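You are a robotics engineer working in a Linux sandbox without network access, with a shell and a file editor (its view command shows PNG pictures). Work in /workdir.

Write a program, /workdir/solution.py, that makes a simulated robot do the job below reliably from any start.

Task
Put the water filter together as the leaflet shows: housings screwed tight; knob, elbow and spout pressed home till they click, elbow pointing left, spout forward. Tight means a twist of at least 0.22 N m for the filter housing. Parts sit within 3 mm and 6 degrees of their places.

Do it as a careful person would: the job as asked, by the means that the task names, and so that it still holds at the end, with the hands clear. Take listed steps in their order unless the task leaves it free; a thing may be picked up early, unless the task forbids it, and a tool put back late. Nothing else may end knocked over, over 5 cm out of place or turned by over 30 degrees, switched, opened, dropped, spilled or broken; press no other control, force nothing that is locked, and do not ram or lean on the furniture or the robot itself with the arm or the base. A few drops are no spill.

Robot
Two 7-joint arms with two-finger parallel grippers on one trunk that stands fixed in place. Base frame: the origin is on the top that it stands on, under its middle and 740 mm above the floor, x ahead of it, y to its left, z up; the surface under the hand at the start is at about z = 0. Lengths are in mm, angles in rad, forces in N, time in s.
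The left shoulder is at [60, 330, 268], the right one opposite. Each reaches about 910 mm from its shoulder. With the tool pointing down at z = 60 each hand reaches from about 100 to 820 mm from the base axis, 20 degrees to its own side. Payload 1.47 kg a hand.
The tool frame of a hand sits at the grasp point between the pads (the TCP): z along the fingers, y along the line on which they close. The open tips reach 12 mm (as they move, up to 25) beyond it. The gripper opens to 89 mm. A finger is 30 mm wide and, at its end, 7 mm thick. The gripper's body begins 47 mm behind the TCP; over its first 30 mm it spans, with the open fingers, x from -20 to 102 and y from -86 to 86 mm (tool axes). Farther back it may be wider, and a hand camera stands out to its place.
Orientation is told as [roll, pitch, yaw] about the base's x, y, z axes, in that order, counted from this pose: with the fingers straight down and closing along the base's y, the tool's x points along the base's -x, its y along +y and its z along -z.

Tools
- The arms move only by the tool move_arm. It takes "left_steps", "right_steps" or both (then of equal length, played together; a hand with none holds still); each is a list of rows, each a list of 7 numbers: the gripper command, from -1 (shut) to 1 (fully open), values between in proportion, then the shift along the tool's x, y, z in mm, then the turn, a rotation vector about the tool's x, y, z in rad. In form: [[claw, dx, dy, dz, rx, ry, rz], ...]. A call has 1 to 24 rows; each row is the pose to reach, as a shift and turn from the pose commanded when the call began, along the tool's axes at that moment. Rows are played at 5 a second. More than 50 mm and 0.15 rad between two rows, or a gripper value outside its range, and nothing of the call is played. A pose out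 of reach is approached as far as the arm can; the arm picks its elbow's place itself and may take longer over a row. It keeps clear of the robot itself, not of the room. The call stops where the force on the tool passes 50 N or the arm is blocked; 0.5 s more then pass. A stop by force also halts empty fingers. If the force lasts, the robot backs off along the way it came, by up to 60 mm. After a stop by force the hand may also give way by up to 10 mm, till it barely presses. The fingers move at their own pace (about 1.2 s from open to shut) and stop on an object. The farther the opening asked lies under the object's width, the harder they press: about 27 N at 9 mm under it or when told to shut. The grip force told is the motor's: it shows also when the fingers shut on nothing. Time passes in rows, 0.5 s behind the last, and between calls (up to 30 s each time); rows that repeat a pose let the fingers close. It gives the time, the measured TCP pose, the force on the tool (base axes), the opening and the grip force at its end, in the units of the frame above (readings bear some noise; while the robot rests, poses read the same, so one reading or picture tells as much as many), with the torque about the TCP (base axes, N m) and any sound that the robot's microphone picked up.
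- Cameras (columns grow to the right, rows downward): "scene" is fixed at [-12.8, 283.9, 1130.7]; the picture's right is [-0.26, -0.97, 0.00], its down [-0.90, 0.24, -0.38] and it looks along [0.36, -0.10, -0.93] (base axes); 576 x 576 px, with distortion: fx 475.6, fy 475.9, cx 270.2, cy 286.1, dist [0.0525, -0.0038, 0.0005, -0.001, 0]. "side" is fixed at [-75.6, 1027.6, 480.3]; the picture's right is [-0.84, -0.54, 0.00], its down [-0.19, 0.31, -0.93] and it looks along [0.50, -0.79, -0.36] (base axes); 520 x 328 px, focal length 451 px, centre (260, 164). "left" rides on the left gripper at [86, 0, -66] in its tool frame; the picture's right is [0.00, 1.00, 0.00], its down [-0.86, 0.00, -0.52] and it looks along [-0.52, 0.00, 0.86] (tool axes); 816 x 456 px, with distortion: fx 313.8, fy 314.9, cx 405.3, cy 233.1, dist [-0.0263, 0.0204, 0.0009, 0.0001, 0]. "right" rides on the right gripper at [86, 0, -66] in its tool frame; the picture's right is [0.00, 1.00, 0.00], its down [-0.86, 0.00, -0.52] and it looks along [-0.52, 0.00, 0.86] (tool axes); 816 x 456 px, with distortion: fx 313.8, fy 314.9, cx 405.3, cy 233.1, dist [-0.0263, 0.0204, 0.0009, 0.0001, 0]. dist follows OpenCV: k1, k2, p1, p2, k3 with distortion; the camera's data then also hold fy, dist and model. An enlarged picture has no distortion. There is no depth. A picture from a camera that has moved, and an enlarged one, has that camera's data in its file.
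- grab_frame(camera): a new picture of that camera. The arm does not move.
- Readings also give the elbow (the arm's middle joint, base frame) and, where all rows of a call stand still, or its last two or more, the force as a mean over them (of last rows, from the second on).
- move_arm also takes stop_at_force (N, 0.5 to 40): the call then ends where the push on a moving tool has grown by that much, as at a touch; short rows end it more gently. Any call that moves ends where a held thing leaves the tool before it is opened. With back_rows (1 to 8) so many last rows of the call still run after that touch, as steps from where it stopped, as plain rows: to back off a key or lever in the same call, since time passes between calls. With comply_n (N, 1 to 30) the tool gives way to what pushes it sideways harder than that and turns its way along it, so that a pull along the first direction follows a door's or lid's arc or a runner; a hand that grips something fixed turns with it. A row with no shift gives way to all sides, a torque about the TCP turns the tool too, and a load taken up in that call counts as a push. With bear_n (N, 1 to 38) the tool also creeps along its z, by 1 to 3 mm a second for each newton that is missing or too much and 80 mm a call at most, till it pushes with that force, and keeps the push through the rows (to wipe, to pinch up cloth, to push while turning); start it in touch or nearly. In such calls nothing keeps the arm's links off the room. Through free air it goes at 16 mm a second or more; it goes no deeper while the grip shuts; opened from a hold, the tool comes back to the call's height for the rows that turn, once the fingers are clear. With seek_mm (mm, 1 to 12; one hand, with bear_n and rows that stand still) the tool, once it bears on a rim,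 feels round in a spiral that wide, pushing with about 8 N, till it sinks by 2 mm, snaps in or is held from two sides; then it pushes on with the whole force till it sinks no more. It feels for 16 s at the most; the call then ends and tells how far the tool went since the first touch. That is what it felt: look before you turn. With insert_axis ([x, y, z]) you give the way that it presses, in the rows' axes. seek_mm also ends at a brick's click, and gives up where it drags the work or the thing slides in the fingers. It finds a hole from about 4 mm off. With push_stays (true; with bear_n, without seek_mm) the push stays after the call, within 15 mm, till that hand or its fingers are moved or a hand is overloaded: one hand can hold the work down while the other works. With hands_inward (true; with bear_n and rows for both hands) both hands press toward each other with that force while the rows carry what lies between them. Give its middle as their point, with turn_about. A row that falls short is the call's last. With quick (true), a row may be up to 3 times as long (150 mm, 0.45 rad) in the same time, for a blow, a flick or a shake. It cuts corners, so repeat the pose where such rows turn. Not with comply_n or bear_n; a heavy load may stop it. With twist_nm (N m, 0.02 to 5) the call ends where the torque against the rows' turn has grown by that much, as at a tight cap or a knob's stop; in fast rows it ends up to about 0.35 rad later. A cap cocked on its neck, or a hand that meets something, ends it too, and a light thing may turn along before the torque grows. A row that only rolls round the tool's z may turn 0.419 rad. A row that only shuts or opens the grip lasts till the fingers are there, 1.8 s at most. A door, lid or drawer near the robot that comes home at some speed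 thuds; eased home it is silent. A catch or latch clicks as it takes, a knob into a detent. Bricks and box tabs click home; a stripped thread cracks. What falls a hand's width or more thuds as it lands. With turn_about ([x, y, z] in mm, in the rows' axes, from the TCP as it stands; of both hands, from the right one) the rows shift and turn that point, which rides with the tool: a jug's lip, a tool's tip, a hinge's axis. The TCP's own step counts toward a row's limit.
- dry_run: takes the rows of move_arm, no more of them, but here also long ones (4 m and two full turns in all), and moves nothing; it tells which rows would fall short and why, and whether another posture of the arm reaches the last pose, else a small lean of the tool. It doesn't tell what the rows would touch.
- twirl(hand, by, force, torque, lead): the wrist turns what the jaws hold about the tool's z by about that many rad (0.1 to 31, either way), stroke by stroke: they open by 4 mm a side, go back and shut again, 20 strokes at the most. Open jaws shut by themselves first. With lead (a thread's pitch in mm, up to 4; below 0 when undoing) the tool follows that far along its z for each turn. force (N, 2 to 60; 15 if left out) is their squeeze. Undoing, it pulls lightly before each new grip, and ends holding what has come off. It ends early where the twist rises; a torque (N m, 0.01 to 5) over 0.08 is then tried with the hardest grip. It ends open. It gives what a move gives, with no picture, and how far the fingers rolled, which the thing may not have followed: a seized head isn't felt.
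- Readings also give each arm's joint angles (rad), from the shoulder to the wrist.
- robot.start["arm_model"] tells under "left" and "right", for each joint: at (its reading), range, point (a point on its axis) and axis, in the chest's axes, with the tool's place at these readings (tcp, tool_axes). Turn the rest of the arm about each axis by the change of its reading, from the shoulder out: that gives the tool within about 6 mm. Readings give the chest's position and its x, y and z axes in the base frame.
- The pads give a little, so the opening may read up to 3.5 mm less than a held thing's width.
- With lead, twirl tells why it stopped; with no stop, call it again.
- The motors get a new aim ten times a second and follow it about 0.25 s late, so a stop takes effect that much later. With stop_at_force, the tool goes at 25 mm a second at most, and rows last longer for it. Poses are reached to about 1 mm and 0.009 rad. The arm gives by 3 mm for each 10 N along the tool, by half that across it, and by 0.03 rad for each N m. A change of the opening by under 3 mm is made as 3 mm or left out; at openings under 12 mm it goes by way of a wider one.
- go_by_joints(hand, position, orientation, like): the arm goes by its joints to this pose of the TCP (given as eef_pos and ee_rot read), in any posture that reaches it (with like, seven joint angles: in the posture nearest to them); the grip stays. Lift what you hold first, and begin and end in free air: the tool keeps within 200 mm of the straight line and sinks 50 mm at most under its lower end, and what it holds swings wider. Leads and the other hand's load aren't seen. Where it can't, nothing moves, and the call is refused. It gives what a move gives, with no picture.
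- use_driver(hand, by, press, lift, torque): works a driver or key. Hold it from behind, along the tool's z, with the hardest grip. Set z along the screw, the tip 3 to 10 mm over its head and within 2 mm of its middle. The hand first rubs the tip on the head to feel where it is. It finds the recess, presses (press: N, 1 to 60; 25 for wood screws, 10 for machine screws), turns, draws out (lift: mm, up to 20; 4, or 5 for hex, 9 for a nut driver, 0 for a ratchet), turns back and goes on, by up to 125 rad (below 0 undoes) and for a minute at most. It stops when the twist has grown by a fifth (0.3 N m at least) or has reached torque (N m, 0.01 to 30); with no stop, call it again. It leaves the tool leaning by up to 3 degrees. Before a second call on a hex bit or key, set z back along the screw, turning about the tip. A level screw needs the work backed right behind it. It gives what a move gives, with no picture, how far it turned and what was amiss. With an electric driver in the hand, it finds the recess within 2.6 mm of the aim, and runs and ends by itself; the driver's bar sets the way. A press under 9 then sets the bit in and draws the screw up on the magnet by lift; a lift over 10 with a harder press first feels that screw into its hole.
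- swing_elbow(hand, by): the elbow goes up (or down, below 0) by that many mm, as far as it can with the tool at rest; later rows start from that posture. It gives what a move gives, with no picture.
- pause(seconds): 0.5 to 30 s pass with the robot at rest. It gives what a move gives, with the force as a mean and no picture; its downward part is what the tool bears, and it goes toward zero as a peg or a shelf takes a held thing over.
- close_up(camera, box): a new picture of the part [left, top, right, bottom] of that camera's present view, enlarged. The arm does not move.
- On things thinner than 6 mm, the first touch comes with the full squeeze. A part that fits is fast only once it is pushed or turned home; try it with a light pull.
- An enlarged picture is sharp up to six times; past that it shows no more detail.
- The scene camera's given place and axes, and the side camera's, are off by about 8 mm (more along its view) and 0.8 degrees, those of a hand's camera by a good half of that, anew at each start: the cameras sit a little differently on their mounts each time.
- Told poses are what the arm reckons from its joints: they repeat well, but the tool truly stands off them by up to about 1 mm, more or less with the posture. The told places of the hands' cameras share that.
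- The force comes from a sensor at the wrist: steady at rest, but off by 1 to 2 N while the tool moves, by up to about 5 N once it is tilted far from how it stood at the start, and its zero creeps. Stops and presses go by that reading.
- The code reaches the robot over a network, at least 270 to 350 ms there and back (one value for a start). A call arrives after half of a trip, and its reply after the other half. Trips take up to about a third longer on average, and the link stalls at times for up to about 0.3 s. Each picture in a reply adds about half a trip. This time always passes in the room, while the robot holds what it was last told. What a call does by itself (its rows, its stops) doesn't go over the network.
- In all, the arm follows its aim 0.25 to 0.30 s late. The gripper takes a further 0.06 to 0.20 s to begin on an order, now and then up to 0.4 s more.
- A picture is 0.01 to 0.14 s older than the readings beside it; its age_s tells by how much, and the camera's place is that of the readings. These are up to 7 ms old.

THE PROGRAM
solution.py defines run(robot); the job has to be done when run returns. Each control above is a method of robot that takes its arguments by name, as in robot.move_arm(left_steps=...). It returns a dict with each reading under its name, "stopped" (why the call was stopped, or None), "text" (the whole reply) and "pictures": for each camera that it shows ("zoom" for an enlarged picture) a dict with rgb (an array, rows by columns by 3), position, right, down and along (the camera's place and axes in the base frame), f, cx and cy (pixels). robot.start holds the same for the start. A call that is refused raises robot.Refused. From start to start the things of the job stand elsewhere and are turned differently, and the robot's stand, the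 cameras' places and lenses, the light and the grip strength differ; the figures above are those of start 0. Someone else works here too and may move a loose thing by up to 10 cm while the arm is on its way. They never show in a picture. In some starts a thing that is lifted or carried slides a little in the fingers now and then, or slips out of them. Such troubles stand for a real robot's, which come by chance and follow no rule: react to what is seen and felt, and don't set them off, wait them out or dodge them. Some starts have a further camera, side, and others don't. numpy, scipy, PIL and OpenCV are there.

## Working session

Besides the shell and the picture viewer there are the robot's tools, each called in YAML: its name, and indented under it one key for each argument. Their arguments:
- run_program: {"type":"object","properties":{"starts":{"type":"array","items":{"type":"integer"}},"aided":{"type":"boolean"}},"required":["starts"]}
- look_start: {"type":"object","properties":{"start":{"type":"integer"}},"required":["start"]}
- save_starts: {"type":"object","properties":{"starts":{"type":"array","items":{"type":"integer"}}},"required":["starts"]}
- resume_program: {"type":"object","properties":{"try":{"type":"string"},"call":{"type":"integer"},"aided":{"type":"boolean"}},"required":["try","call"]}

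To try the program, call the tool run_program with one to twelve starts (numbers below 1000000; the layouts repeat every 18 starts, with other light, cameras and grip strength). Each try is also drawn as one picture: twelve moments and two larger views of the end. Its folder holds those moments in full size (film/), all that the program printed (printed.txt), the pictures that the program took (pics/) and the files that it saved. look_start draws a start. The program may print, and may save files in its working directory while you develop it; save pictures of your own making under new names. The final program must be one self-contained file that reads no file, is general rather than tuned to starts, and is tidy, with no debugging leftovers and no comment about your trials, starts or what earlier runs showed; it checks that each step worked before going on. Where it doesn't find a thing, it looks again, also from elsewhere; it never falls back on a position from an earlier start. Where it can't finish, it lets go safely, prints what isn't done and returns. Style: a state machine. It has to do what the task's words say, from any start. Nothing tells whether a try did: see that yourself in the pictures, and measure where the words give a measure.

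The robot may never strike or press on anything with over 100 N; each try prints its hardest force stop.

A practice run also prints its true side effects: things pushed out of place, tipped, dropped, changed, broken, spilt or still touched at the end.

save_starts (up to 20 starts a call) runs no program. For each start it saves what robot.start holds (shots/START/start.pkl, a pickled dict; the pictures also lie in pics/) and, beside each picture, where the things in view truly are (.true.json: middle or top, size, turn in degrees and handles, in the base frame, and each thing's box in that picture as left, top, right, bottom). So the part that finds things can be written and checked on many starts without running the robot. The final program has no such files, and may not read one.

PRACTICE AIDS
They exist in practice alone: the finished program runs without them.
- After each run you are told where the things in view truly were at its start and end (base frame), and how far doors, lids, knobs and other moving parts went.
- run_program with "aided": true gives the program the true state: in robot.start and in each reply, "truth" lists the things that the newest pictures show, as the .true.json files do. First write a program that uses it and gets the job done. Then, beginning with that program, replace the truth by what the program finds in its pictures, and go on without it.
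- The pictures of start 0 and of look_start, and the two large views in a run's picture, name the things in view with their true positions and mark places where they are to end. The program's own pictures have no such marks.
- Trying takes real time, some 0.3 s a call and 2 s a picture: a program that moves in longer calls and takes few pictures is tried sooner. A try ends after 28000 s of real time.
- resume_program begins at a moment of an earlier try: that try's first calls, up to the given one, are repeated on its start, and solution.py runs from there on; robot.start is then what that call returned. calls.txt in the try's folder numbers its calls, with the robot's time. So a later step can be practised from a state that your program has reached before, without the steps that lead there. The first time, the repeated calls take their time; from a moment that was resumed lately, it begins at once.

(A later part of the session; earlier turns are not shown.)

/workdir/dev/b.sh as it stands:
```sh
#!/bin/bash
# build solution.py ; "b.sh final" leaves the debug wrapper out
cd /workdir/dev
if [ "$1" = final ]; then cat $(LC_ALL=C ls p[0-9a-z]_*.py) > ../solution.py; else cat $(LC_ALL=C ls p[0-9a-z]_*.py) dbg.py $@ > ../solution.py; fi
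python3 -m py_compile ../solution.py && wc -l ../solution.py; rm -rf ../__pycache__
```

```bash
cd /workdir/dev; sed -n 1,330p pa_job.py
```

```text
# --------------------------------------------------------------------------------------
# The job
# --------------------------------------------------------------------------------------


class State(enum.Enum):
    CALIBRATE, SURVEY, MAKE_ROOM, INSPECT, CHOOSE, APPROACH, GRIP, DRAG, CARRY, ALIGN = range(10)
    PRESS, DROP, SLIDE, SCREW, SET_DOWN, RELEASE, VERIFY, RECOVER, GIVE_UP, PARK, DONE = range(10, 21)


@dataclass(eq=False)
class Goal:
    """Where a part is to go, in the frame of its host: the filter, a holder or the floor."""

    kind: Kind
    places: list            # any of them will do
    entry: float            # how far above its place the part first meets the host
    fasten: State
    stop: float = 0.0       # how far above its place the hand brings it


def step(kind, seat, entry, fasten, stop=0.0):
    return Goal(kind, spins(kind, seat), entry, fasten, stop)


STEPS = [
    step(KNOB, frame((*STEM, 36)), 10, State.PRESS),
    *(step(SEAL, frame((*port, 32)), 30, State.DROP, stop=14) for port in PORTS.values()),
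    *(step(CARTRIDGES[name], frame((*port, 46)), 16, State.SLIDE) for name, port in PORTS.items()),
    *(step(HOUSING, frame((*port, 36.5)), 95.5, State.SCREW) for port in PORTS.values()),
    step(ELBOW, frame((*INLET, 48)) @ turn(Z, np.pi), 14, State.PRESS),
    step(SPOUT, frame((*OUTLET, 48)) @ turn(Z, -np.pi / 2), 14, State.PRESS),
]

# Where the left hand's camera looks over the table from: x, y, z, yaw, slant; the right one's are mirrored.
STATIONS = [(300, 680, 430, 1.5, 0.3), (300, 600, 430, 1.5, 0.3), (380, 500, 430, 1.5, 0.6),
            (380, 100, 430, 1.0, 0.3), (440, 300, 430, 0.0, 0.6), (380, 200, 430, -1.0, 0.3)]
FURTHER_STATIONS = [(240, 520, 380, 0.5, 0.3), (420, 600, 380, 0.0, 0.5), (420, 400, 400, -0.3, 0.0),
                    (280, 150, 380, -0.5, 0.3), (400, 40, 400, -0.4, 0.5)]

# The ways by which the bare base may be slid to make room for the hand; the short ones first.
SHIFTS = [way * turn(Z, angle)[:3, 0] for way in (20, 32, 42) for angle in np.pi + np.array([0, 0.8, -0.8, 1.6, -1.6, 3.1])]


def with_part(assembly, done):
    """The filter once a step is done."""
    seat = done.places[0]
    shape = moved_shape(seat, done.kind.shape) if done.kind is not SEAL else []
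    return replace(assembly, shape=assembly.shape + shape, solids=assembly.solids + moved(seat, done.kind.solids))


def looking_from(eye, yaw, slant):
    """The tool's pose that has the camera at the eye, looking down and by slant toward the heading yaw."""
    return frame(eye) @ turn(Z, yaw + np.pi) @ turn(Y, slant) @ DOWN @ frame(-CAMERA_MOUNT[:3, 3])


class Job:
    MOST_SETBACKS = 12      # in one step
    TIGHT = 0.45            # N m
    LEAD = 0.48             # mm that a housing sinks for a rad

    def __init__(self, robot):
        readings = dict(robot.start)
        self.robot = robot
        self.arms = [Arm(robot, name, readings) for name in ("left", "right")]
        cameras = [picture["position"] for name, picture in readings["pictures"].items() if name in ("scene", "side")]
        self.room = Room([post(70, 0, 330, *arm.linkage.shoulder[:2]) for arm in self.arms]
                         + [post(60, z - 60, z + 60, x, y) for x, y, z in cameras])
        self.steps = list(STEPS)    # those still to do
        self.setbacks = 0           # in this step
        self.misfits = 0            # how often the part has failed to go in since it was picked up
        self.trouble = None         # where something last went wrong
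        self.shift = None           # by which the base is slid, once that is decided
        self.arm = self.arms[0]     # the arm at work
        self.part = self.grip = None
        self.held = None            # the held part's pose in the tool's frame
        self.host = self.goal = None
        self.place = None           # the one of the goal's places that was chosen

    def run(self, state=State.CALIBRATE):
        while state is not State.DONE:
            try:
                state = getattr(self, "on_" + state.name.lower())()
            except (Setback, self.robot.Refused) as setback:
                print(f"{state.name.lower()}: {setback}")
                state = {State.GIVE_UP: State.PARK, State.PARK: State.DONE}.get(state, State.RECOVER)
                self.setbacks += 1

    # ---- What is known ----

    @property
    def step(self):
        return self.steps[0]

    @property
    def seat(self):
        return self.room.base.pose @ self.step.places[0]

    def offsets(self, pose):
        """How far a part stands beside its seat, how far above it, and by what angle it is off."""
        offset = inverse(self.seat) @ pose
        angle = np.arccos(min(offset[2, 2], 1)) if self.step.kind.is_round else np.linalg.norm(rotvec(offset))
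        return np.hypot(*offset[:2, 3]), offset[2, 3], angle

    def is_placed(self, pose):
        beside, above, angle = self.offsets(pose)
        return beside < 2.8 and abs(above) < 2.8 and angle < 0.09

    def has_entered(self, pose):
        """Whether the fitting already guides a part at this pose."""
        beside, above, _ = self.offsets(pose)
        return self.step.kind is not SEAL and beside < 4 and -5 < above < self.step.entry - 4 and pose[2, 2] > 0.995

    def over_place(self, height):
        return raised(self.host.pose @ self.place, height) @ inverse(self.held)

    def height_left(self):
        return self.arm.aim[2, 3] - self.over_place(0)[2, 3]

    def holds(self, arm):
        return arm is self.arm and self.held is not None

    def has_lost_part(self):
        return self.held is not None and abs(self.arm.opening - self.grip.width) > 4

    def obstacles(self, arm, solids):
        return Solids(solids + [solid for other in self.arms if other is not arm for solid in other.solids()])

    def riding_points(self, arm):
        points = hand_skin(round(arm.opening))
        return np.r_[points, apply(self.held, self.part.kind.skin)] if self.holds(arm) else points

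    # ---- Planning ----

    def rate_pick(self, arm, grip, part):
        """The merit of taking a part with this grip, and the part's pose that goes with it."""
        places, sights = spins(part.kind, part.pose), part.skin[::5]
        obstacles = self.obstacles(arm, self.room.solids(without=[part]))
        merit, index = best_place(arm, part.kind, grip, places, obstacles, lambda _: sights, 110)
        return merit, places[index or 0]

    def rate_put(self, arm, grip, host, goal, others):
        """The merit of bringing a part to a goal among the other solids, and the place that goes with it."""
        places = [raised(host.pose @ place, goal.stop) for place in goal.places]
        obstacles = self.obstacles(arm, others + off_axis(host.solids, places[0]))
        marks = apply(host.pose, host.kind.marks)
        stroke = STROKE if goal.fasten is State.SCREW and grip.is_straight else 0.0
        merit, index = best_place(arm, goal.kind, grip, places, obstacles,
                                  lambda place: marks if len(marks) else place[None, :3, 3],
                                  goal.entry + 55 - goal.stop, stroke)
        return merit, goal.places[index or 0]

    def arms_for(self, base, goal, others):
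        """The arms that have room to do a step on the filter."""
        choice = [grip for grip in GRIPS[goal.kind] if grip.is_straight or goal.fasten is not State.SCREW and grip.cost < 10]
        return (arm for arm in self.arms
                if any(self.rate_put(arm, grip, base, goal, others)[0] > -np.inf for grip in choice))

    def has_room(self, pose):
        """Whether every step could be done with the base at this pose."""
        base, others = Thing(BASE, pose), self.room.fixed_solids()
        for goal in self.steps:
            if not any(self.arms_for(base, goal, others)):
                return False
            base.kind = with_part(base.kind, goal)
        return True

    def destinations(self, part, arm):
        """Lists of hosts and goals for a part: its seat, then places from which it can be taken better."""
        kind, base = part.kind, self.room.base
        yield [(base, self.step)]
        fitters = [*self.arms_for(base, self.step, self.room.fixed_solids())] or [arm]
        spots = self.room.free_spots(part, {arm, arm if arm in fitters else fitters[0]})
        if kind in HOLDERS:
            places = [turn(Z, yaw) for yaw in all_round(12)]
            yield [(holder, Goal(kind, places, 14, State.SLIDE)) for holder in self.room.free_holders(part)]
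        for rest in kind.rests:
            if rest[2, 2] > -0.5:
                places = [frame(spot) @ turn(Z, yaw) @ place for spot in spots for yaw in all_round(12)
                          for place in spins(kind, rest, 1 if rest[2, 2] > 0.5 else 2)]
                yield [(Thing(FLOOR, frame()), Goal(kind, places, 0, State.SET_DOWN))] if places else []

    def best_destination(self, arm, grip, part, choice):
        rated = [(*self.rate_put(arm, grip, host, goal, self.room.solids(without=[part, host])), host, goal)
                 for host, goal in choice]
        return max(rated, key=lambda entry: entry[0], default=[-np.inf])

    def take_up(self, options):
        """Settle on the best of the options: (merit, arm, grip, part, the part's pose). Tell whether there is any."""
        merit, *chosen = max(options, key=lambda option: option[0], default=[-np.inf])
        if merit > -np.inf:
            arm, self.grip, self.part, self.part.pose = chosen
            self.change_to(arm)
        return merit > -np.inf

    # ---- Moving ----

    def change_to(self, arm):
        if arm is not self.arm:
            self.park(self.arm)
            self.arm = arm

    def travel(self, arm, goal):
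        arm.travel(goal, self.obstacles(arm, self.room.solids()), self.riding_points(arm))
        self.check_hold()

    def park(self, arm):
        goal = frame(arm.linkage.shoulder * (1, 1, 0) + 400 * Z) @ turn(Z, 1.45 * arm.side) @ frame(380 * X)
        if distance(arm.pose, goal) > 10:
            self.travel(arm, goal @ turn(Z, np.pi) @ DOWN)

    def go(self, goal, **manner):
        if stopped := self.arm.go(goal, **manner):
            raise Setback(stopped)
        self.check_hold()

    def lower(self, goal, force, step):
        """Go toward the goal till the tool meets something; tell whether it did."""
        touched = self.arm.go(goal, step, stop_at_force=force)
        self.check_hold()
        return bool(touched)

    def check_hold(self):
        if self.has_lost_part():
            raise Setback(f"the {self.part.kind.name} is not in the fingers")

    def carry(self, destinations):
        """Bring the part high over the first destination that has room for it."""
        for choice in destinations:
            merit, *chosen = self.best_destination(self.arm, self.grip, self.part, choice)
            if merit > -np.inf:
                self.place, self.host, self.goal = chosen
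                return self.travel(self.arm, self.over_place(self.goal.entry + 55))
        raise Setback(f"there is no room for the {self.part.kind.name}")

    def insert(self, height):
        """Lower the part to this height above its place, feeling for the hole if it catches on the rim."""
        def is_in():
            return self.height_left() < height + 2.5

        self.misfits += 1
        for margin, step in ((12, 4), (0, 1.5)):
            way = self.height_left() - height - margin
            if way > 1 and self.lower(raised(self.arm.aim, -way), 5, step):
                break
        if not is_in():
            self.measure_hold()
        if not is_in():
            self.arm.play(np.zeros((2, 6)), bear_n=9, seek_mm=4, insert_axis=(-self.arm.pose[2, :3]).tolist())
            self.lower(raised(self.arm.aim, min(height - self.height_left(), 0)), 6, 1.5)
        if not is_in():
            raise Setback(f"the {self.part.kind.name} does not go in")

    def tighten(self, zero):
        """Turn on in small steps; tell whether the twist has reached the measure."""
        self.arm.call("pause", self.arm.aim, seconds=0.5)
        for _ in range(14):
            if abs(self.arm.read("torque")[2] - zero) > self.TIGHT:
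                return True
            self.arm.play([(0, 0, 0, 0, 0, 0.025)] * 3)
        return False

    def let_go(self):
        """Open the fingers and draw them back off the part."""
        self.held = None
        if self.arm.opening < self.grip.width + SPARE - 2:
            self.arm.set_opening(self.grip.width + SPARE)
        self.go(backed(self.arm.aim, self.grip.way_out(self.part.kind)), step=12)

    # ---- Looking ----

    def look(self, arm, around=None):
        view = arm.look(around)
        return view.behind(moved(arm.pose @ self.held, self.part.kind.solids)) if self.holds(arm) else view

    def look_round(self, point, height, around=None):
        """Views of a point from up to three sides, by the arm that has the most room there."""
        def poses_for(arm):
            obstacles, chosen = self.obstacles(arm, self.room.solids()), {}
            for rise, slant, yaw in itertools.product((0, 60, 120), (0.55, 0.2), all_round(12)):
                eye = point + (height + rise) * (Z - np.tan(slant) * turn(Z, yaw)[:3, 0])
                pose = looking_from(eye, yaw, slant)
                if all(np.cos(yaw - other) < 0.1 for other in chosen) and not obstacles.hides(eye, point[None] + 15 * Z)[0]:
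                    angles, leeway = arm.linkage.solve(pose)
                    if leeway[0] > 0.1 and arm.gaps(angles, obstacles, self.riding_points(arm))[0] > 25:
                        chosen[yaw] = pose
            return [*chosen.values()][:3]

        choice = [self.arm] if self.held is not None else sorted(self.arms, key=lambda arm: -arm.side * point[1])
        arm, poses = max(((arm, poses_for(arm)) for arm in choice), key=lambda entry: min(len(entry[1]), 2))
        self.change_to(arm)
        views = []
        for pose in poses:
            self.travel(arm, pose)
            views.append(self.look(arm, around))
        return views

    def look_from(self, arm, x, y, z, yaw, slant):
        self.travel(arm, looking_from((x, y * arm.side, z), yaw * arm.side, slant))

    def find_again(self, thing, views, spread, least=0.33):
        """Refine a thing's pose from close views."""
        views = [view.behind(self.room.covers(without=[thing])) for view in views]
        found = fit(thing.kind.shape, thing.pose, spread, views)
        if found.merit < least:
            self.room.mistrust(thing)
            raise Setback(f"the {thing.kind.name} is not where it was")
        thing.pose = found.pose

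    def find_host(self, views):
        host = self.host
        for spread in ((10, 10, 2, 0.01, 0.01, 0.05), (3, 3, 2, 0.01, 0.01, 0.02)):
            host.pose = frame(Z * host.pose[2, 3] * (host.kind is HOLDER)) @ levelled(host.pose)
            self.find_again(host, [view.behind(host.solids) for view in views], spread, least=0.25)

    def measure_hold(self):
        """See how the part sits in the fingers."""
        kind, pinch = self.part.kind, frame(self.grip.point)
        view = self.arm.look(apply(self.arm.pose @ self.held, kind.skin))
        start = self.arm.pose @ self.held @ pinch
        axes = levelled(self.arm.pose @ turn(Z, np.pi / 2))[:3, :3]
        found = fit(moved_shape(inverse(pinch), kind.shape), start, (1.5, 4, 8, 0.15, 0.03, 0.08 * (not kind.is_round)),
                    [view], axes)
        if found.merit > 0.3:
            self.held = inverse(self.arm.pose) @ found.pose @ inverse(pinch)

    # ---- The states ----
```

```bash
cd /workdir/dev; sed -n 331,620p pa_job.py; cat dbg.py tp.py
```

```text
    def on_calibrate(self):
        """Take both arms out of the way, and see how their cameras sit on the hands."""
        for arm in sorted(self.arms, key=lambda arm: -arm.pose[2, 3]):
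            self.park(arm)
        for arm in self.arms:
            arm.set_opening(FULL_OPENING)
            views = []
            for station in STATIONS[-2:]:
                self.look_from(arm, *station)
                views += [arm.look(apply(arm.pose, box_corners((-16, 44 * side, -25), (16, 59 * side, 13))))
                          for side in (1, -1)]
            found = fit_mount(views, arm.opening)
            if found.merit > 0.5:
                arm.mount = found.pose
            self.park(arm)
        return State.SURVEY

    def on_survey(self):
        """Look over the whole table for the filter and the parts that it still lacks."""
        parts = [goal.kind for goal in self.steps[self.held is not None:]]
        views = self.look_round(self.trouble, 290) if self.trouble is not None else []
        for stations in (STATIONS, FURTHER_STATIONS):
            for arm in sorted(self.arms, key=lambda arm: arm is not self.arm):
                if not self.holds(arm) and arm.opening < FULL_OPENING - 3:
                    self.look_from(arm, *stations[0])
                    arm.set_opening(FULL_OPENING)
                for station in stations:
                    self.look_from(arm, *station)
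                    views.append(self.look(arm))
                self.park(arm)
            self.room.survey(views, parts, self.step)
            if self.room.base and all(len(self.room.all(kind)) == parts.count(kind) for kind in parts):
                break
        if not self.room.base:
            raise Setback("the base is not to be seen")
        return State.CARRY if self.held is not None else State.MAKE_ROOM

    def on_make_room(self):
        """Decide whether the base has to be slid a little, away from what would be in the hand's way."""
        base = self.room.base
        if base.kind is BASE and self.shift is None and not self.has_room(base.pose):
            others = Solids(self.room.covers(without=[base]))
            for shift in SHIFTS:
                if others.gap(base.skin + shift) > 5 and self.has_room(frame(shift) @ base.pose):
                    if self.take_up((self.rate_pick(arm, grip, base)[0], arm, grip, base, base.pose)
                                    for arm in self.arms for grip in GRIPS[BASE]):
                        self.shift = shift
                        return State.APPROACH
        return State.INSPECT

    def on_inspect(self):
        """Have a close look at the step's parts where it matters how they lie and that is not sure."""
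        for part in self.room.all(self.step.kind):
            if not part.is_sure:
                views = self.look_round(part.middle, 170, box_corners(part.skin.min(0) - 30, part.skin.max(0) + 30))
                if views and not self.room.find_closely(part, views, self.step):
                    self.trouble = part.middle
                    raise Setback(f"the {part.kind.name} is not where it was")
        return State.CHOOSE

    def on_choose(self):
        """Choose the part, the arm and the grip: straight to the seat if it can be, else to a better place first."""
        kind, base = self.step.kind, self.room.base
        parts = self.room.all(kind)
        for self.part in parts:
            if self.step.fasten in (State.DROP, State.SLIDE) and self.is_placed(self.part.pose):
                self.room.things.remove(self.part)
                return self.next_step()
            if self.has_entered(self.part.pose):
                options = []
                for arm, grip in itertools.product(self.arms, GRIPS[kind]):
                    if grip.is_straight or kind is not HOUSING:
                        merit, place = self.best_destination(arm, grip, self.part, [(base, self.step)])[:2]
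                        turned = inverse(self.step.places[0]) @ place
                        pose = self.seat @ turned if kind.is_round else self.part.pose.copy()
                        pose[:3, 3] = self.part.pose[:3, 3]
                        options.append((merit, arm, grip, self.part, pose))
                if self.take_up(options):
                    return State.APPROACH
        picks = [(*self.rate_pick(arm, grip, part), arm, grip, part)
                 for part in parts for arm in self.arms for grip in GRIPS[kind]]
        picks = sorted((pick for pick in picks if pick[0] > -np.inf), key=lambda pick: -pick[0])
        destinations = {(part, arm): self.destinations(part, arm) for *_, arm, _, part in picks}
        for stage in range(4):
            choices, options = {key: next(lists, []) for key, lists in destinations.items()}, []
            for merit, pose, arm, grip, part in picks:
                if merit + AMPLE + 9 - grip.cost > max((option[0] for option in options), default=-np.inf):
                    options.append((merit + self.best_destination(arm, grip, part, choices[part, arm])[0],
                                    arm, grip, part, pose))
            if self.take_up(options):
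                return State.APPROACH
        self.trouble = parts[0].middle if parts else self.trouble
        raise Setback(f"there is no room to take the {kind.name}" if parts else f"no {kind.name} is to be seen")

    def on_approach(self):
        """Come down to the part in two stages, finding it anew at each."""
        part, arm = self.part, self.arm
        way_out, turns = self.grip.way_out(part.kind), not part.kind.is_round or abs(part.pose[2, 2]) < 0.9
        self.trouble = part.middle
        self.travel(arm, raised(backed(part.pose @ self.grip.tool, way_out), 35) if way_out > 70
                    else raised(backed(part.pose @ self.grip.tool, way_out), 105 - way_out))
        arm.set_opening(self.grip.width + SPARE)
        views = [arm.look(box_corners(part.skin.min(0) - 15, part.skin.max(0) + 15))]
        self.find_again(part, views, (10, 10, 3, 0.03, 0.03, 0.15 * turns))
        self.go(backed(part.pose @ self.grip.tool, way_out))
        views.append(arm.look(part.skin))
        self.find_again(part, views, (4, 4, 3, 0.03, 0.03, 0.1 * turns))
        return State.GRIP

    def on_grip(self):
        arm, part = self.arm, self.part
        goal = part.pose @ self.grip.tool
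        self.go(backed(goal, self.grip.way_out(part.kind) - 6))
        if self.lower(goal, 6, 4):
            if distance(arm.pose, goal) > 4:
                raise Setback(f"the fingers met something on the way to the {part.kind.name}")
            self.go(raised(arm.aim, 0.5))
        arm.set_opening(0)
        self.held, self.misfits = inverse(self.grip.tool), 0
        self.check_hold()
        if part is self.room.base:
            return State.DRAG
        self.room.things.remove(part)
        if self.has_entered(part.pose):
            self.host, self.goal = self.room.base, self.step
            self.place = max(self.step.places, key=lambda place: (self.host.pose @ place)[:3, 0] @ part.pose[:3, 0])
            if not part.kind.is_round:
                self.go(self.over_place(self.height_left()), step=2)
            return self.step.fasten
        self.go(raised(arm.aim, 20), step=8)
        self.go(raised(arm.aim, 35))
        return State.CARRY

    def on_drag(self):
        self.go(frame(self.shift) @ self.arm.aim, step=3)
        self.let_go()
        self.go(raised(self.arm.aim, 50))
        self.host = self.room.base
        self.host.pose = frame(self.shift) @ self.host.pose
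        self.find_host([self.arm.look()])
        return State.INSPECT

    def on_carry(self):
        """Bring the part over its seat; one that has twice failed to go in is put down, to be taken anew."""
        self.carry(itertools.islice(self.destinations(self.part, self.arm), int(self.misfits >= 2), None))
        return State.ALIGN

    def on_align(self):
        """Find the host and the part in the fingers, from high up and again just over the place."""
        views = []
        for height in (12, 4):
            if self.host.kind.shape:
                views.append(self.look(self.arm, self.host.skin + 10 if self.host.kind is HOLDER else None))
                self.find_host(views)
            self.measure_hold()
            self.go(self.over_place(self.goal.entry + height))
        return self.goal.fasten

    def on_press(self):
        """Press the knob, elbow or spout home till it clicks."""
        self.insert(3)
        for force in (16, 24, 32):
            self.lower(raised(self.arm.aim, -14), force, 1.2)
            if self.arm.is_latched:
                return State.RELEASE
        raise Setback(f"the {self.part.kind.name} did not click")

    def on_drop(self):
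        """Let the seal fall round the boss, then push it down with a finger on either side."""
        self.misfits += 1
        self.lower(self.over_place(self.goal.stop), 4, 2)
        if self.height_left() > self.goal.stop + 8:
            raise Setback("the seal does not come down to the boss")
        astride = frame((self.host.pose @ self.place)[:3, :3] @ -self.grip.point * (1, 1, 0)) @ self.over_place(6.5)
        self.held = None
        self.arm.set_opening(15)
        self.go(raised(self.arm.aim, 26))
        self.go(raised(astride, 32))
        self.arm.set_opening(52)
        self.lower(astride, 14, 2.5)
        if self.arm.aim[2, 3] > astride[2, 3] + 4:
            raise Setback("the seal does not go down round the boss")
        return State.RELEASE

    def on_slide(self):
        """Lower a cartridge down its spigot, or a part into a holder, till it stands."""
        self.insert(2)
        if not self.lower(raised(self.arm.aim, -10), 4, 1.2):
            raise Setback(f"the {self.part.kind.name} met nothing to stand on")
        return State.RELEASE

    def on_screw(self):
        """Set the housing on its thread, turn it down stroke by stroke, then tighten it in small steps."""
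        arm = self.arm
        self.insert(9)
        self.lower(raised(arm.aim, -8), 4, 1.2)
        if not self.grip.is_straight:
            self.part.pose = arm.pose @ self.held
            self.room.things.append(self.part)
            self.let_go()
            return State.CHOOSE
        start = frame((arm.pose @ self.held)[:3, 3], levelled(self.host.pose @ self.place)[:3, :3]) @ self.grip.tool
        self.held, turned = inverse(self.grip.tool), 0.0
        while turned < 22:
            arm.set_opening(self.grip.width + 10)
            arm.go(raised(start, -self.LEAD * min(turned, 13)))
            zero = arm.read("torque")[2]
            arm.set_opening(0)
            self.check_hold()
            before = arm.pose
            stopped = arm.play([(0, 0, self.LEAD * angle, 0, 0, angle) for angle in np.linspace(0, STROKE, 9)[1:]],
                               bear_n=4, twist_nm=0.1)
            stroke = rotvec(inverse(before) @ arm.pose)[2]
            turned += stroke
            if stopped and stroke < STROKE - 0.3:
                if self.tighten(zero):
                    return State.RELEASE
                turned += 0.35
        raise Setback("the housing does not get tight")

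    def on_set_down(self):
        if not self.lower(self.over_place(-8), 4, 1.5):
            raise Setback(f"the {self.part.kind.name} met nothing to stand on")
        return State.RELEASE

    def on_release(self):
        self.let_go()
        self.go(raised(self.arm.aim, 35))
        self.part.pose = self.host.pose @ self.place
        if self.goal is self.step:
            return State.VERIFY
        self.room.things.append(self.part)
        self.setbacks += 1
        return State.CHOOSE if self.setbacks <= self.MOST_SETBACKS else State.GIVE_UP

    def on_verify(self):
        """See that the part sits in its place."""
        part = self.part
        view = self.arm.look(box_corners(part.skin.min(0) - 10, part.skin.max(0) + 10))
        self.find_again(part, [view], (2, 2, 5, 0.08, 0.08, 0.15 * (not part.kind.is_round)))
        if not self.is_placed(part.pose) or self.step.fasten is State.PRESS and not self.arm.is_latched:
            raise Setback(f"the {part.kind.name} is not in its place")
        return self.next_step()

    def next_step(self):
        base = self.room.base
        base.kind = self.room.assembly = with_part(base.kind, self.steps.pop(0))
        self.setbacks, self.trouble = 0, None
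        for arm in self.arms:
            arm.is_latched = False
        return State.INSPECT if self.steps else State.PARK

    def on_recover(self):
        """Get the hand clear, with the part if it is well held and free, and look at everything anew."""
        arm = self.arm
        if self.setbacks > self.MOST_SETBACKS:
            return State.GIVE_UP
        if self.held is not None:
            pose = arm.pose @ self.held
            self.trouble = pose[:3, 3] * (1, 1, 0) + 20 * Z
            if self.has_lost_part() or self.part is self.room.base or self.has_entered(pose):
                self.let_go()
        elif self.part and self.grip and distance(arm.pose, self.part.pose @ self.grip.tool) < 40:
            self.let_go()
        if arm.pose[2, 3] < 240:
            arm.go(raised(arm.aim, 40))
        return State.SURVEY

    def on_give_up(self):
        """Put down what is held."""
        print("Not done:", ", ".join(goal.kind.name for goal in self.steps))
        if self.held is not None:
            if not self.has_lost_part() and not self.has_entered(self.arm.pose @ self.held):
                with contextlib.suppress(Setback, self.robot.Refused):
                    self.carry(choice for choice in self.destinations(self.part, self.arm)
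                               if choice and choice[0][0].kind is FLOOR)
                self.arm.go(raised(self.arm.aim, -self.arm.aim[2, 3]), step=4, stop_at_force=4)
            self.let_go()
        return State.PARK

    def on_park(self):
        for arm in self.arms:
            self.park(arm)
        return State.DONE


def run(robot):
    Job(robot).run()

# ===== DEBUG =====
import pickle,time,sys,traceback
np.set_printoptions(precision=1,suppress=True,linewidth=200)
DBG=dict(n=0,job=None,t0=time.process_time(),truth={})
_print=print; _log=open('log.txt','w')
def print(*a,**k):
    k.pop('flush',None); _print(*a,file=_log,flush=True,**k)
    if a and isinstance(a[0],str) and not a[0].startswith((' ','[')) and not EXP: _print('%s#%d'%(DBG['job'].steps[0].kind.name[:4] if DBG['job'] and DBG['job'].steps else '',DBG['job'].robot.k if DBG['job'] else 0),*[str(x)[:90] for x in a])
import io,base64,zlib,os
os.makedirs('ck',exist_ok=True)
def _names():
    N={k:v for k,v in globals().items() if isinstance(v,Kind)}
    N.update({'c'+k:v for k,v in CARTRIDGES.items()}); N.update({'step%d'%i:v for i,v in enumerate(STEPS)})
    return N
class _P(pickle.Pickler):
    def persistent_id(s,o):
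        if isinstance(o,Spy): return 'robot'
        if isinstance(o,Kind) or any(o is g for g in STEPS):
            for k,v in _names().items():
                if v is o: return k
            return 'asm%d'%(len(STEPS)-len(DBG['job'].steps))
        if isinstance(o,View): return 'none'
        if isinstance(o,np.ndarray) and o.ndim==3 and o.dtype==np.uint8: return 'img%d,%d'%o.shape[:2]
class _U(pickle.Unpickler):
    def find_class(s,m,n): return globals()[n] if n in globals() and isinstance(globals()[n],type) and not m.startswith(('numpy','builtins')) else super().find_class(m,n)
    def persistent_load(s,k):
        if k=='robot': return s.robot
        if k=='none': return None
        if k.startswith('img'): return np.zeros((*map(int,k[3:].split(',')),3),np.uint8)
        if k.startswith('asm'):
            if not hasattr(s,'asm'): s.asm=functools.reduce(with_part,STEPS[:int(k[3:])],BASE)
            return s.asm
        return _names()[k]
import types
_m=types.ModuleType('solmod'); sys.modules['solmod']=_m
for _k,_v in list(globals().items()):
    if isinstance(_v,type) and _v.__module__==__name__: _v.__module__='solmod'; setattr(_m,_k,_v)
def _save(job,st):
    try:
        b=io.BytesIO(); _P(b).dump((job,st.name)); open('ck/%d_%s.pkl'%(job.robot.k,st.name),'wb').write(zlib.compress(b.getvalue()))
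    except Exception as e: print('     ck failed',e)
def _load(data,robot):
    u=_U(io.BytesIO(zlib.decompress(data))); u.robot=robot; return u.load()
def _overlay(v,items):
    im=np.ascontiguousarray(v.rgb[:,:,::-1]).copy()
    for shape,pose in items:
        for e in edges_of(shape,pose,[v],np.eye(3)):
            off,con=e.nearest(1.)
            for p,o,c,s in zip(e.pixels,off,con,e.scale):
                cv2.circle(im,tuple(int(x) for x in p*16),16,(0,255,0) if c>.5 and abs(o)<max(1.1,.5*s) else (0,0,255),-1,cv2.LINE_AA,4)
    return im
def _ps(p): return '%s %s'%(p[:3,3],np.degrees(Rotation.from_matrix(p[:3,:3]).as_euler('xyz')))
def _vd(v): return dict(jpg=cv2.imencode('.jpg',v.rgb,[cv2.IMWRITE_JPEG_QUALITY,97,cv2.IMWRITE_JPEG_SAMPLING_FACTOR,cv2.IMWRITE_JPEG_SAMPLING_FACTOR_444])[1],pose=v.pose,f=v.focal[0],fy=v.focal[1],cx=v.centre[0],cy=v.centre[1],dist=v.lens,covers=[dict(c.__dict__) for c in v.covers])
_fit=fit
def fit(shape,start,spread,views,*a,**k):
    r=_fit(shape,start,spread,views,*a,**k)
    who=sys._getframe(1).f_code.co_name
    if k.get('grain',.3)<.35 and not DBG.get('quiet'):
        DBG['n']+=1; n=DBG['n']; d=inverse(start)@r.pose
        print('     fit %d %s m%.2f n%d moved %s %s -> %s'%(n,who,r.merit,r.count,r.pose[:3,3]-start[:3,3],np.degrees(start[:3,:3]@rotvec(d)),_ps(r.pose)))
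        if who!='fit_mount':
            pickle.dump(dict(views=[_vd(v) for v in views],start=start,spread=spread,pose=r.pose,tool=DBG['job'].arm.pose,opening=DBG['job'].arm.opening),open('ck/f%03d.pk'%n,'wb'))
            cv2.imwrite('f%03d.jpg'%n,_overlay(views[-1],[(shape,r.pose)]),[cv2.IMWRITE_JPEG_QUALITY,85])
    return r
_survey=Room.survey
def _s(self,views,parts,step):
    DBG['s']=DBG.get('s',0)+1
    pickle.dump([_vd(v) for v in views],open('survey%d.pkl'%DBG['s'],'wb'))
    _survey(self,views,parts,step)
    for t in self.things:
        q=_near(t); print('     %s %s %s'%(t.kind.name,_ps(t.pose),q))
Room.survey=_s
_fc=Room.find_closely
def _f(self,part,views,step):
    DBG['n']+=1; n=DBG['n']; pickle.dump(dict(views=[_vd(v) for v in views],start=part.pose,kind=part.kind.name),open('ck/f%03d.pk'%n,'wb'))
    r=_fc(self,part,views,step); t=self.things[-1] if r else part
    print('     closely',n,part.kind.name,r,_ps(part.pose),'->',_ps(t.pose),_near(t))
    cv2.imwrite('f%03d.jpg'%n,np.hstack([_overlay(v.behind(self.covers(without=[t])),[(t.kind.shape,t.pose)])[:456] for v in views]))
    return r
Room.find_closely=_f
def _near(t):
    c=[(np.linalg.norm(t.middle-q['centre']),q) for q in DBG['truth'].values() if q['name'].endswith(t.kind.name)]
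    if not c: return ''
    q=min(c,key=lambda x:x[0])[1]
    return 'true %s'%np.array(q['centre'])
class Spy:
    def __init__(s,r): s.r=r; s.start=r.start; s.Refused=r.Refused; s.note(r.start); s.k=0
    def note(s,rep):
        for q in rep.get('truth') or []:
            if 'centre' in q:
                for key in [k for k in DBG['truth'] if k[0]==q['name'] and np.linalg.norm(np.subtract(k[1],q['centre']))<12]: del DBG['truth'][key]
                DBG['truth'][q['name'],tuple(q['centre'])]=q
    def __getattr__(s,name):
        f=getattr(s.r,name)
        def g(**k):
            s.k+=1; rep=f(**k); s.note(rep)
            heard=re.findall(r'heard: (.*)',rep['text'])
            J=DBG['job']; h=J.arm.name if J else 'left'
            man={a:b for a,b in k.items() if a in('stop_at_force','bear_n','twist_nm','seek_mm')}
            if name=='move_arm' and (man or rep['stopped']) or heard or rep.get('stopped'):
                print('     #%d %s %s at %s op %.1f F%s T%s %s %s'%(s.k,name,man,np.array(rep[h+'_eef_pos']),rep[h+'_opening'],np.array(rep[h+'_wrist_force']),np.round(rep[h+'_torque'],2).tolist(),(rep['stopped'] or '')[:70],heard or ''))
            return rep
        return g
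for _s_ in State:
    def _w(st):
        name='on_'+st.name.lower()
        if not hasattr(Job,name): return
        f=getattr(Job,name)
        def g(self):
            DBG['job']=self
            print('[%d t%.0f cpu%.0f] %s %s %s'%(self.robot.k,self.arm.readings['t'],time.process_time()-DBG['t0'],st.name,self.arm.name,self.steps[0].kind.name if self.steps else ''),flush=True)
            _save(self,st); r=f(self)
            if st is State.CARRY: print('     to',self.host.kind.name,_ps(self.host.pose@self.place))
            if r is State.APPROACH: print('     chose',self.arm.name,self.part.kind.name,_ps(self.part.pose),'grip cost',self.grip.cost,'rise',self.grip.way_out(self.part.kind).round())
            return r
        setattr(Job,name,g)
    _w(_s_)
CK=None; EXP=None
def run(robot):
    spy=Spy(robot)
    if CK is None: return Job(spy).run()
    spy.k=CK[0]; job,st=_load(base64.b64decode(CK[1]),spy); DBG['job']=job
    job.arm.readings.update({k:v for k,v in robot.start.items() if k!='pictures'})
    for a in job.arms: a.aim=a.pose
    if EXP: return EXP(job)
    job.run(State[st])
def snap(job,name,around=None):
    v=job.arm.look(around); cv2.imwrite('%s.jpg'%name,v.rgb[:,:,::-1]); return v
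def show(job,tag=''):
    a=job.arm; print(tag,'at',a.pose[:3,3],'op',a.opening,'gf',a.read('gripper_force'),'F',a.read('wrist_force'),'T',a.read('torque').round(2).tolist(),a.is_latched)
# planner on the surveyed layouts
def layout(s):
    f=Fake(); f.start=pickle.load(open(f'/workdir/shots/{s}/start.pkl','rb')); J=Job(f); R=J.room
    if s in RUNS:
        fn=f'/tmp/room{s}.pkl'; kinds={k.name:k for k in [WALL,LEAFLET,BASE,TRAY,HOLDER]+[st.kind for st in STEPS]}
        if not os.path.exists(fn):
            R.survey(survey(s),[st.kind for st in STEPS],STEPS[0]); pickle.dump((R.table,[(t.kind.name,t.pose) for t in R.things]),open(fn,'wb'))
        R.table,th=pickle.load(open(fn,'rb')); R.things=[Thing(kinds[n],p) for n,p in th]
    for a in J.arms:
        g=frame(a.linkage.shoulder*(1,1,0)+400*Z)@turn(Z,1.45*a.side)@frame(380*X)@turn(Z,np.pi)@DOWN
        a.readings[a.name+'_joint angles']=a.linkage.solve(g)[0][0]
    J.park=lambda a:None
    return J
if __name__=='__main__':
  for s in map(int,sys.argv[1:]):
    J=layout(s); t0=time.time(); print('==',s,end=' ')
    k=J.room.all(KNOB)[0]; q=[t for t in truth(s) if 'knob' in t['name']][0]; k.pose=frame(np.subtract(q['centre'],(0,0,9)))
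    if J.on_make_room() is State.APPROACH: print('SHIFT',J.shift,J.arm.name,end=' '); J.room.base.pose=frame(J.shift)@J.room.base.pose
    print('%.0fs'%(time.time()-t0),end=' ')
    while J.steps:
        try: J.on_choose()
        except Setback as e: print('\n   !!',e); J.next_step(); continue
        m,_=J.rate_pick(J.arm,J.grip,J.part); d='%s %s c%.0f %.0f/'%(J.part.kind.name[:4],J.arm.name[0],J.grip.cost,m+J.grip.cost)
        for ch in J.destinations(J.part,J.arm):
            r=J.best_destination(J.arm,J.grip,J.part,ch)
            if r[0]>-np.inf: break
        print(d+'%.0f'%(r[0]+J.grip.cost),end='; ')
        if r[3] is not J.step:
            J.part.pose=r[2].pose@r[1]; print('REST',J.part.pose[:3,3].round(),J.part.pose[2,2].round(),end='; '); J.setbacks+=1
            if J.setbacks<3: continue
        elif J.part.kind is HOUSING and not J.grip.is_straight: J.part.pose=raised(J.seat,7); continue
        J.room.things.remove(J.part); J.next_step()
    print('%.0fs'%(time.time()-t0))
```

View /workdir/start0/pics/000_scene.png

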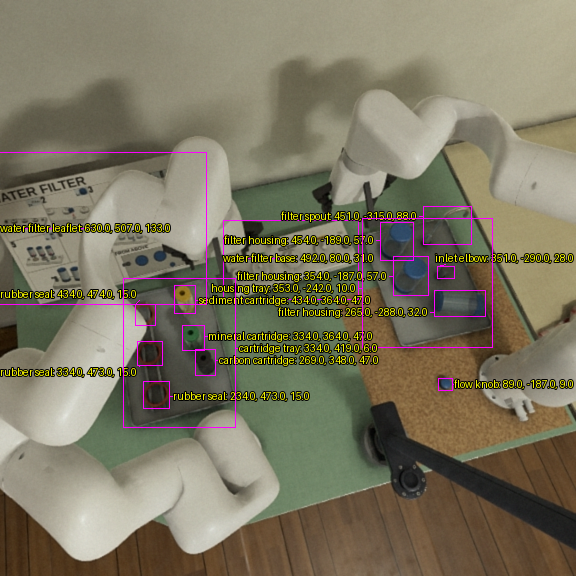

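```bash
cd /workdir/dev; cat util.py; ./b.sh
```

```text
import pickle,glob,json,sys,os,time
np.set_printoptions(precision=2,suppress=True,linewidth=170)
CA_=Rotation.from_matrix(np.array([[0,1,0],[-.8562,0,-.5167],[-.5167,0,.8562]]).T).as_matrix()
def mount_(m): return frame([86.5,0,-66.8],CA_)@frame(m[:3],Rotation.from_rotvec(m[3:]).as_matrix())
MR=np.array([-0.71,-0.6,-6.1,-5.8e-3,-.85e-3,2.44e-3]); ML=np.array([-4.4,3.7,3.0,4.6e-3,-6e-3,-.7e-3])
def oldview(f,m):
    d=pickle.load(open(f,'rb')); v=View(d['pic'],frame(*d['pose'])@mount_(m)); v.d=d; return v
def overlay(v,items,scale=1):
    im=np.ascontiguousarray(cv2.resize(v.rgb,None,fx=scale,fy=scale)[:,:,::-1])
    for shape,pose in items:
        for e in edges_of(shape,pose,[v],np.eye(3)):
            off,con=e.nearest(1.)
            for p,o,c,s in zip(e.pixels,off,con,e.scale):
                cv2.circle(im,tuple(int(x) for x in ((p+.5)*scale-.5)*16),16,(0,255,0) if c>.5 and abs(o)<max(1.1,.5*s) else (0,0,255),-1,cv2.LINE_AA,4)
    return im
def sheet(ims,cols,w,out='/workdir/pics/a.png'):
    ims=[cv2.resize(i,(w,int(i.shape[0]*w/i.shape[1])),interpolation=cv2.INTER_AREA) for i in ims]
    H=max(i.shape[0] for i in ims); ims=[cv2.copyMakeBorder(i,0,H-i.shape[0],0,0,0) for i in ims]
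    while len(ims)%cols: ims.append(ims[0]*0)
    cv2.imwrite(out,np.vstack([np.hstack(ims[i:i+cols]) for i in range(0,len(ims),cols)]))
RUNS={int(f.split('start')[1].split('/')[0]):f for f in sorted(glob.glob('/workdir/runs/01[56]_start*/survey.pkl'))}
def truth(s):
    th={}
    for f in sorted(glob.glob(f'/workdir/shots/{s%18}/pics/*.true.json')):
        for t in json.load(open(f))['things']:
            if 'size' in t: th[(t['name'],tuple(t['centre']))]=t
    return list(th.values())
def mview(d,pose):
    v=View(dict(d),pose); v.d=d; return v
def residuals(shape,pose,views,reach=1.,names=None):
    for i,(c,f) in enumerate(shape):
        E=edges_of([(c,f)],pose,views,np.eye(3))
        if not E: print(i,c,'none'); continue
        o,k=(np.concatenate(x) for x in zip(*[(lambda r:(r[0]/e.scale,r[1]))(e.nearest(reach)) for e in E]))
        g=k>.5
        print(i,c,len(o),'found %.2f'%g.mean(),'off %.2f +- %.2f'%(np.median(o[g]),1.48*np.median(abs(o[g]-np.median(o[g])))) if g.any() else '')
def survey(s):
    M=pickle.load(open('/workdir/dev/mounts.pkl','rb')); V=[]
    for d in pickle.load(open(RUNS[s],'rb')):
        if d['zoom']: continue
        v=mview(d,d['pose']@M[s,d['hand']]); v.covers=[Solids(moved(d['pose'],finger_solids(d['opening'])))]; V.append(v)
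    return V
def view9(f,h='right'):
    M=pickle.load(open('/workdir/dev/mounts.pkl','rb')); d=pickle.load(open(f,'rb')); v=View(d['pic'],frame(*d['pose'])@M[9,h]); v.d=d; v.tool=frame(*d['pose'])
    v.covers=[Solids(moved(v.tool,finger_solids(d.get('opening') or 89)))]; return v
def pp(r): return '%s rot %s sup %.2f n %d doubt %s'%(r.pose[:3,3],np.degrees(Rotation.from_matrix(r.pose[:3,:3]).as_euler('xyz')),r.support,r.count,r.doubt*[1,1,1,57,57,57])
def tune(make,par,jobs,steps=(1.,.5,.25),sig=.2):
    def score(p,refit=True):
        sh=make(*p); s=0
        for j in jobs:
            r=fit(sh,j[1],j[2],[j[0]],grain=.35)
            E=edges_of(sh,r.pose,[j[0]],np.eye(3)); o,k=(np.concatenate(x) for x in zip(*[(lambda r:(r[0]/e.scale,r[1]))(e.nearest(1.)) for e in E]))
            s+=np.mean(np.clip(k,0,1)*np.exp(-(o/sig)**2))
        return s/len(jobs)
    par=list(par); best=score(par)
    for st in steps:
        for i in range(len(par)):
            for sg in (1,-1):
                while True:
                    q=list(par); q[i]+=sg*st; s=score(q)
                    if s>best+1e-3: best,par=s,q
                    else: break
    print(par,best); return par
class Fake: Refused=KeyError
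def ck(run,name):
    import io,zlib
    src=open('/workdir/dev/dbg.py').read(); exec(src[src.index('def _names'):src.index('import types')],globals())
    u=_U(io.BytesIO(zlib.decompress(open(glob.glob(f'/workdir/runs/{run}/ck/{name}*')[0],'rb').read()))); u.robot=Fake()
    return u.load()[0]
def views_of(f):
    V=[]
    for d in pickle.load(open(f,'rb')) if isinstance(f,str) else f:
        if 'jpg' in d: d['rgb']=cv2.imdecode(d['jpg'],1)
        v=View(d,d['pose'])
        for c in d['covers']: s=Solids.__new__(Solids); s.__dict__.update(c); v.covers.append(s)
        V.append(v)
    return V
def fitdata(run,n):
    d=pickle.load(open(f'/workdir/runs/{run}/ck/f{n:03d}.pk','rb')); d['views']=views_of(d['views']); return d
1927 ../solution.py
```

run_program:
  starts: [0,5]
  aided: true

```text
start 0: the program ran to its end; ended at 5426 s after 2761 calls; force stops 0; side effects: none; picture: runs/023_start0/film.png
truly, at the start (base frame, mm): water filter base middle [492.0, 80.0, 31.0], turned 93.0 degrees; rubber seal middle [234.0, 473.0, 15.0], turned 0.0 degrees; sediment cartridge middle [434.0, 364.0, 47.0], turned 0.0 degrees; rubber seal middle [334.0, 473.0, 15.0], turned 0.0 degrees; carbon cartridge middle [269.0, 348.0, 47.0], turned -118.0 degrees; rubber seal middle [434.0, 474.0, 15.0], turned 0.0 degrees; mineral cartridge middle [334.0, 364.0, 47.0], turned 0.0 degrees; filter housing middle [265.0, -288.0, 32.0], turned -20.0 degrees; filter housing middle [354.0, -187.0, 57.0], turned -1.0 degrees; filter housing middle [454.0, -189.0, 57.0], turned -1.0 degrees; filter spout middle [451.0, -315.0, 88.0], turned -2.0 degrees; inlet elbow middle [351.0, -290.0, 28.0], turned 89.0 degrees; flow knob middle [89.0, -187.0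, 9.0], turned 145.0 degrees; housing tray middle [353.0, -242.0, 10.0], turned -91.0 degrees; cartridge tray middle [334.0, 419.0, 6.0], turned -90.0 degrees; water filter leaflet middle [630.0, 507.0, 133.0], turned -88.0 degrees
truly, at the end (base frame, mm): water filter base middle [484.0, 78.0, 31.0], turned 94.0 degrees; rubber seal middle [464.0, 162.0, 35.0], turned 61.0 degrees; sediment cartridge middle [476.0, -7.0, 89.0], turned 79.0 degrees; rubber seal middle [476.0, -7.0, 34.0], turned 154.0 degrees; carbon cartridge middle [470.0, 78.0, 89.0], turned -5.0 degrees; rubber seal middle [470.0, 78.0, 35.0], turned -130.0 degrees; mineral cartridge middle [464.0, 163.0, 89.0], turned 124.0 degrees; filter housing middle [464.0, 162.0, 89.0], turned 173.0 degrees; filter housing middle [476.0, -7.0, 89.0], turned -97.0 degrees; filter housing middle [470.0, 77.0, 89.0], turned -50.0 degrees; filter spout middle [163.0, -681.0, 8.0], turned -26.0 degrees; inlet elbow middle [481.0, -78.0, 56.0], turned 95.0 degrees; flow knob middle [528.0, 124.0, 45.0], turned -33.0 degrees; checked napkin middle [130.0, -569.0, 17.0], its own corners [[77.0, -566.0, 25.0], [139.0, -657.0, 3.0], [106.0, -611.0, 32.0], [70.0, -458.0, 3.0]], 19% lying open
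knob#103 approach: the left arm has no clear way
knob#191 approach: the left arm has no clear way
knob#280 approach: the left arm has no clear way
knob#369 approach: the left arm has no clear way
knob#458 approach: the left arm has no clear way
knob#547 approach: the left arm has no clear way
knob#636 approach: the left arm has no clear way
knob#725 approach: the left arm has no clear way
knob#814 approach: the left arm has no clear way
knob#903 approach: the left arm has no clear way
knob#991 approach: the left arm has no clear way
knob#1082 grip: the knob is not in the fingers
seal#1323 verify: the seal is not where it was
spou#1819 press: the spout does not go in
spou#1842 survey: stopped (right hand): the held thing left the tool; the commanded pose is now the 
spou#1931 survey: the base is not to be seen
spou#2014 survey: the base is not to be seen
spou#2097 survey: the base is not to be seen
spou#2180 survey: the base is not to be seen
spou#2263 survey: the base is not to be seen
spou#2346 survey: the base is not to be seen
spou#2429 survey: the base is not to be seen
spou#2512 survey: the base is not to be seen
spou#2595 survey: the base is not to be seen
spou#2678 survey: the base is not to be seen
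spou#2761 survey: the base is not to be seen
spou#2761 Not done: spout

start 5: the program ran to its end; ended at 3633 s after 1782 calls; force stops 0; side effects: none; picture: runs/023_start5/film.png
truly, at the start (base frame, mm): water filter base middle [486.0, -234.0, 31.0], turned -24.0 degrees; rubber seal middle [262.0, 97.0, 15.0], turned -3.0 degrees; sediment cartridge middle [457.0, -23.0, 47.0], turned -3.0 degrees; rubber seal middle [362.0, 92.0, 15.0], turned -3.0 degrees; carbon cartridge middle [300.0, -7.0, 47.0], turned -92.0 degrees; rubber seal middle [462.0, 87.0, 15.0], turned -3.0 degrees; mineral cartridge middle [357.0, -18.0, 47.0], turned -3.0 degrees; filter housing middle [95.0, -482.0, 28.0], turned -112.0 degrees; filter housing middle [340.0, -525.0, 57.0], turned 0.0 degrees; filter housing middle [440.0, -525.0, 57.0], turned 0.0 degrees; filter spout middle [440.0, -651.0, 88.0], turned 0.0 degrees; inlet elbow middle [340.0, -628.0, 28.0], turned 90.0 degrees; flow knob middle [242.0, -539.0, 13.0], turned -141.0 degrees; water filter leaflet middle [640.0, 145.0, 133.0], turned -90.0 degrees; cartridge tray middle [359.0, 37.0, 6.0], turned -93.0 degrees; checked napkin middle [130.0, -919.0, 17.0], its own corners [[77.0, -916.0, 25.0], [139.0, -1007.0, 3.0], [106.0, -961.0, 32.0], [70.0, -808.0, 3.0]], 19% lying open
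truly, at the end (base frame, mm): water filter base middle [487.0, -236.0, 31.0], turned -24.0 degrees; rubber seal middle [570.0, -257.0, 34.0], turned 143.0 degrees; sediment cartridge middle [415.0, -190.0, 89.0], turned -131.0 degrees; rubber seal middle [415.0, -190.0, 34.0], turned 80.0 degrees; carbon cartridge middle [493.0, -223.0, 89.0], turned 125.0 degrees; rubber seal middle [493.0, -224.0, 35.0], turned 126.0 degrees; mineral cartridge middle [571.0, -257.0, 89.0], turned 154.0 degrees; filter housing middle [571.0, -257.0, 89.0], turned -78.0 degrees; filter housing middle [493.0, -223.0, 89.0], turned 133.0 degrees; filter housing middle [415.0, -189.0, 89.0], turned 161.0 degrees; filter spout middle [440.0, -651.0, 88.0], turned 0.0 degrees; inlet elbow middle [340.0, -629.0, 28.0], turned 90.0 degrees; flow knob middle [508.0, -296.0, 45.0], turned -106.0 degrees; checked napkin middle [130.0, -919.0, 17.0], its own corners [[77.0, -916.0, 25.0], [139.0, -1007.0, 3.0], [106.0, -961.0, 32.0], [70.0, -808.0, 3.0]], 19% lying open
knob#122 verify: the knob is not in its place
knob#206 verify: the knob is not in its place
hous#748 verify: the housing is not where it was
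hous#825 survey: the base is not to be seen
hous#912 survey: the base is not to be seen
hous#999 survey: the base is not to be seen
hous#1086 survey: the base is not to be seen
hous#1173 survey: the base is not to be seen
hous#1260 survey: the base is not to be seen
hous#1347 survey: the base is not to be seen
hous#1434 survey: the base is not to be seen
hous#1521 survey: the base is not to be seen
hous#1608 survey: the base is not to be seen
hous#1695 survey: the base is not to be seen
hous#1782 survey: the base is not to be seen
hous#1782 Not done: housing, elbow, spout
```

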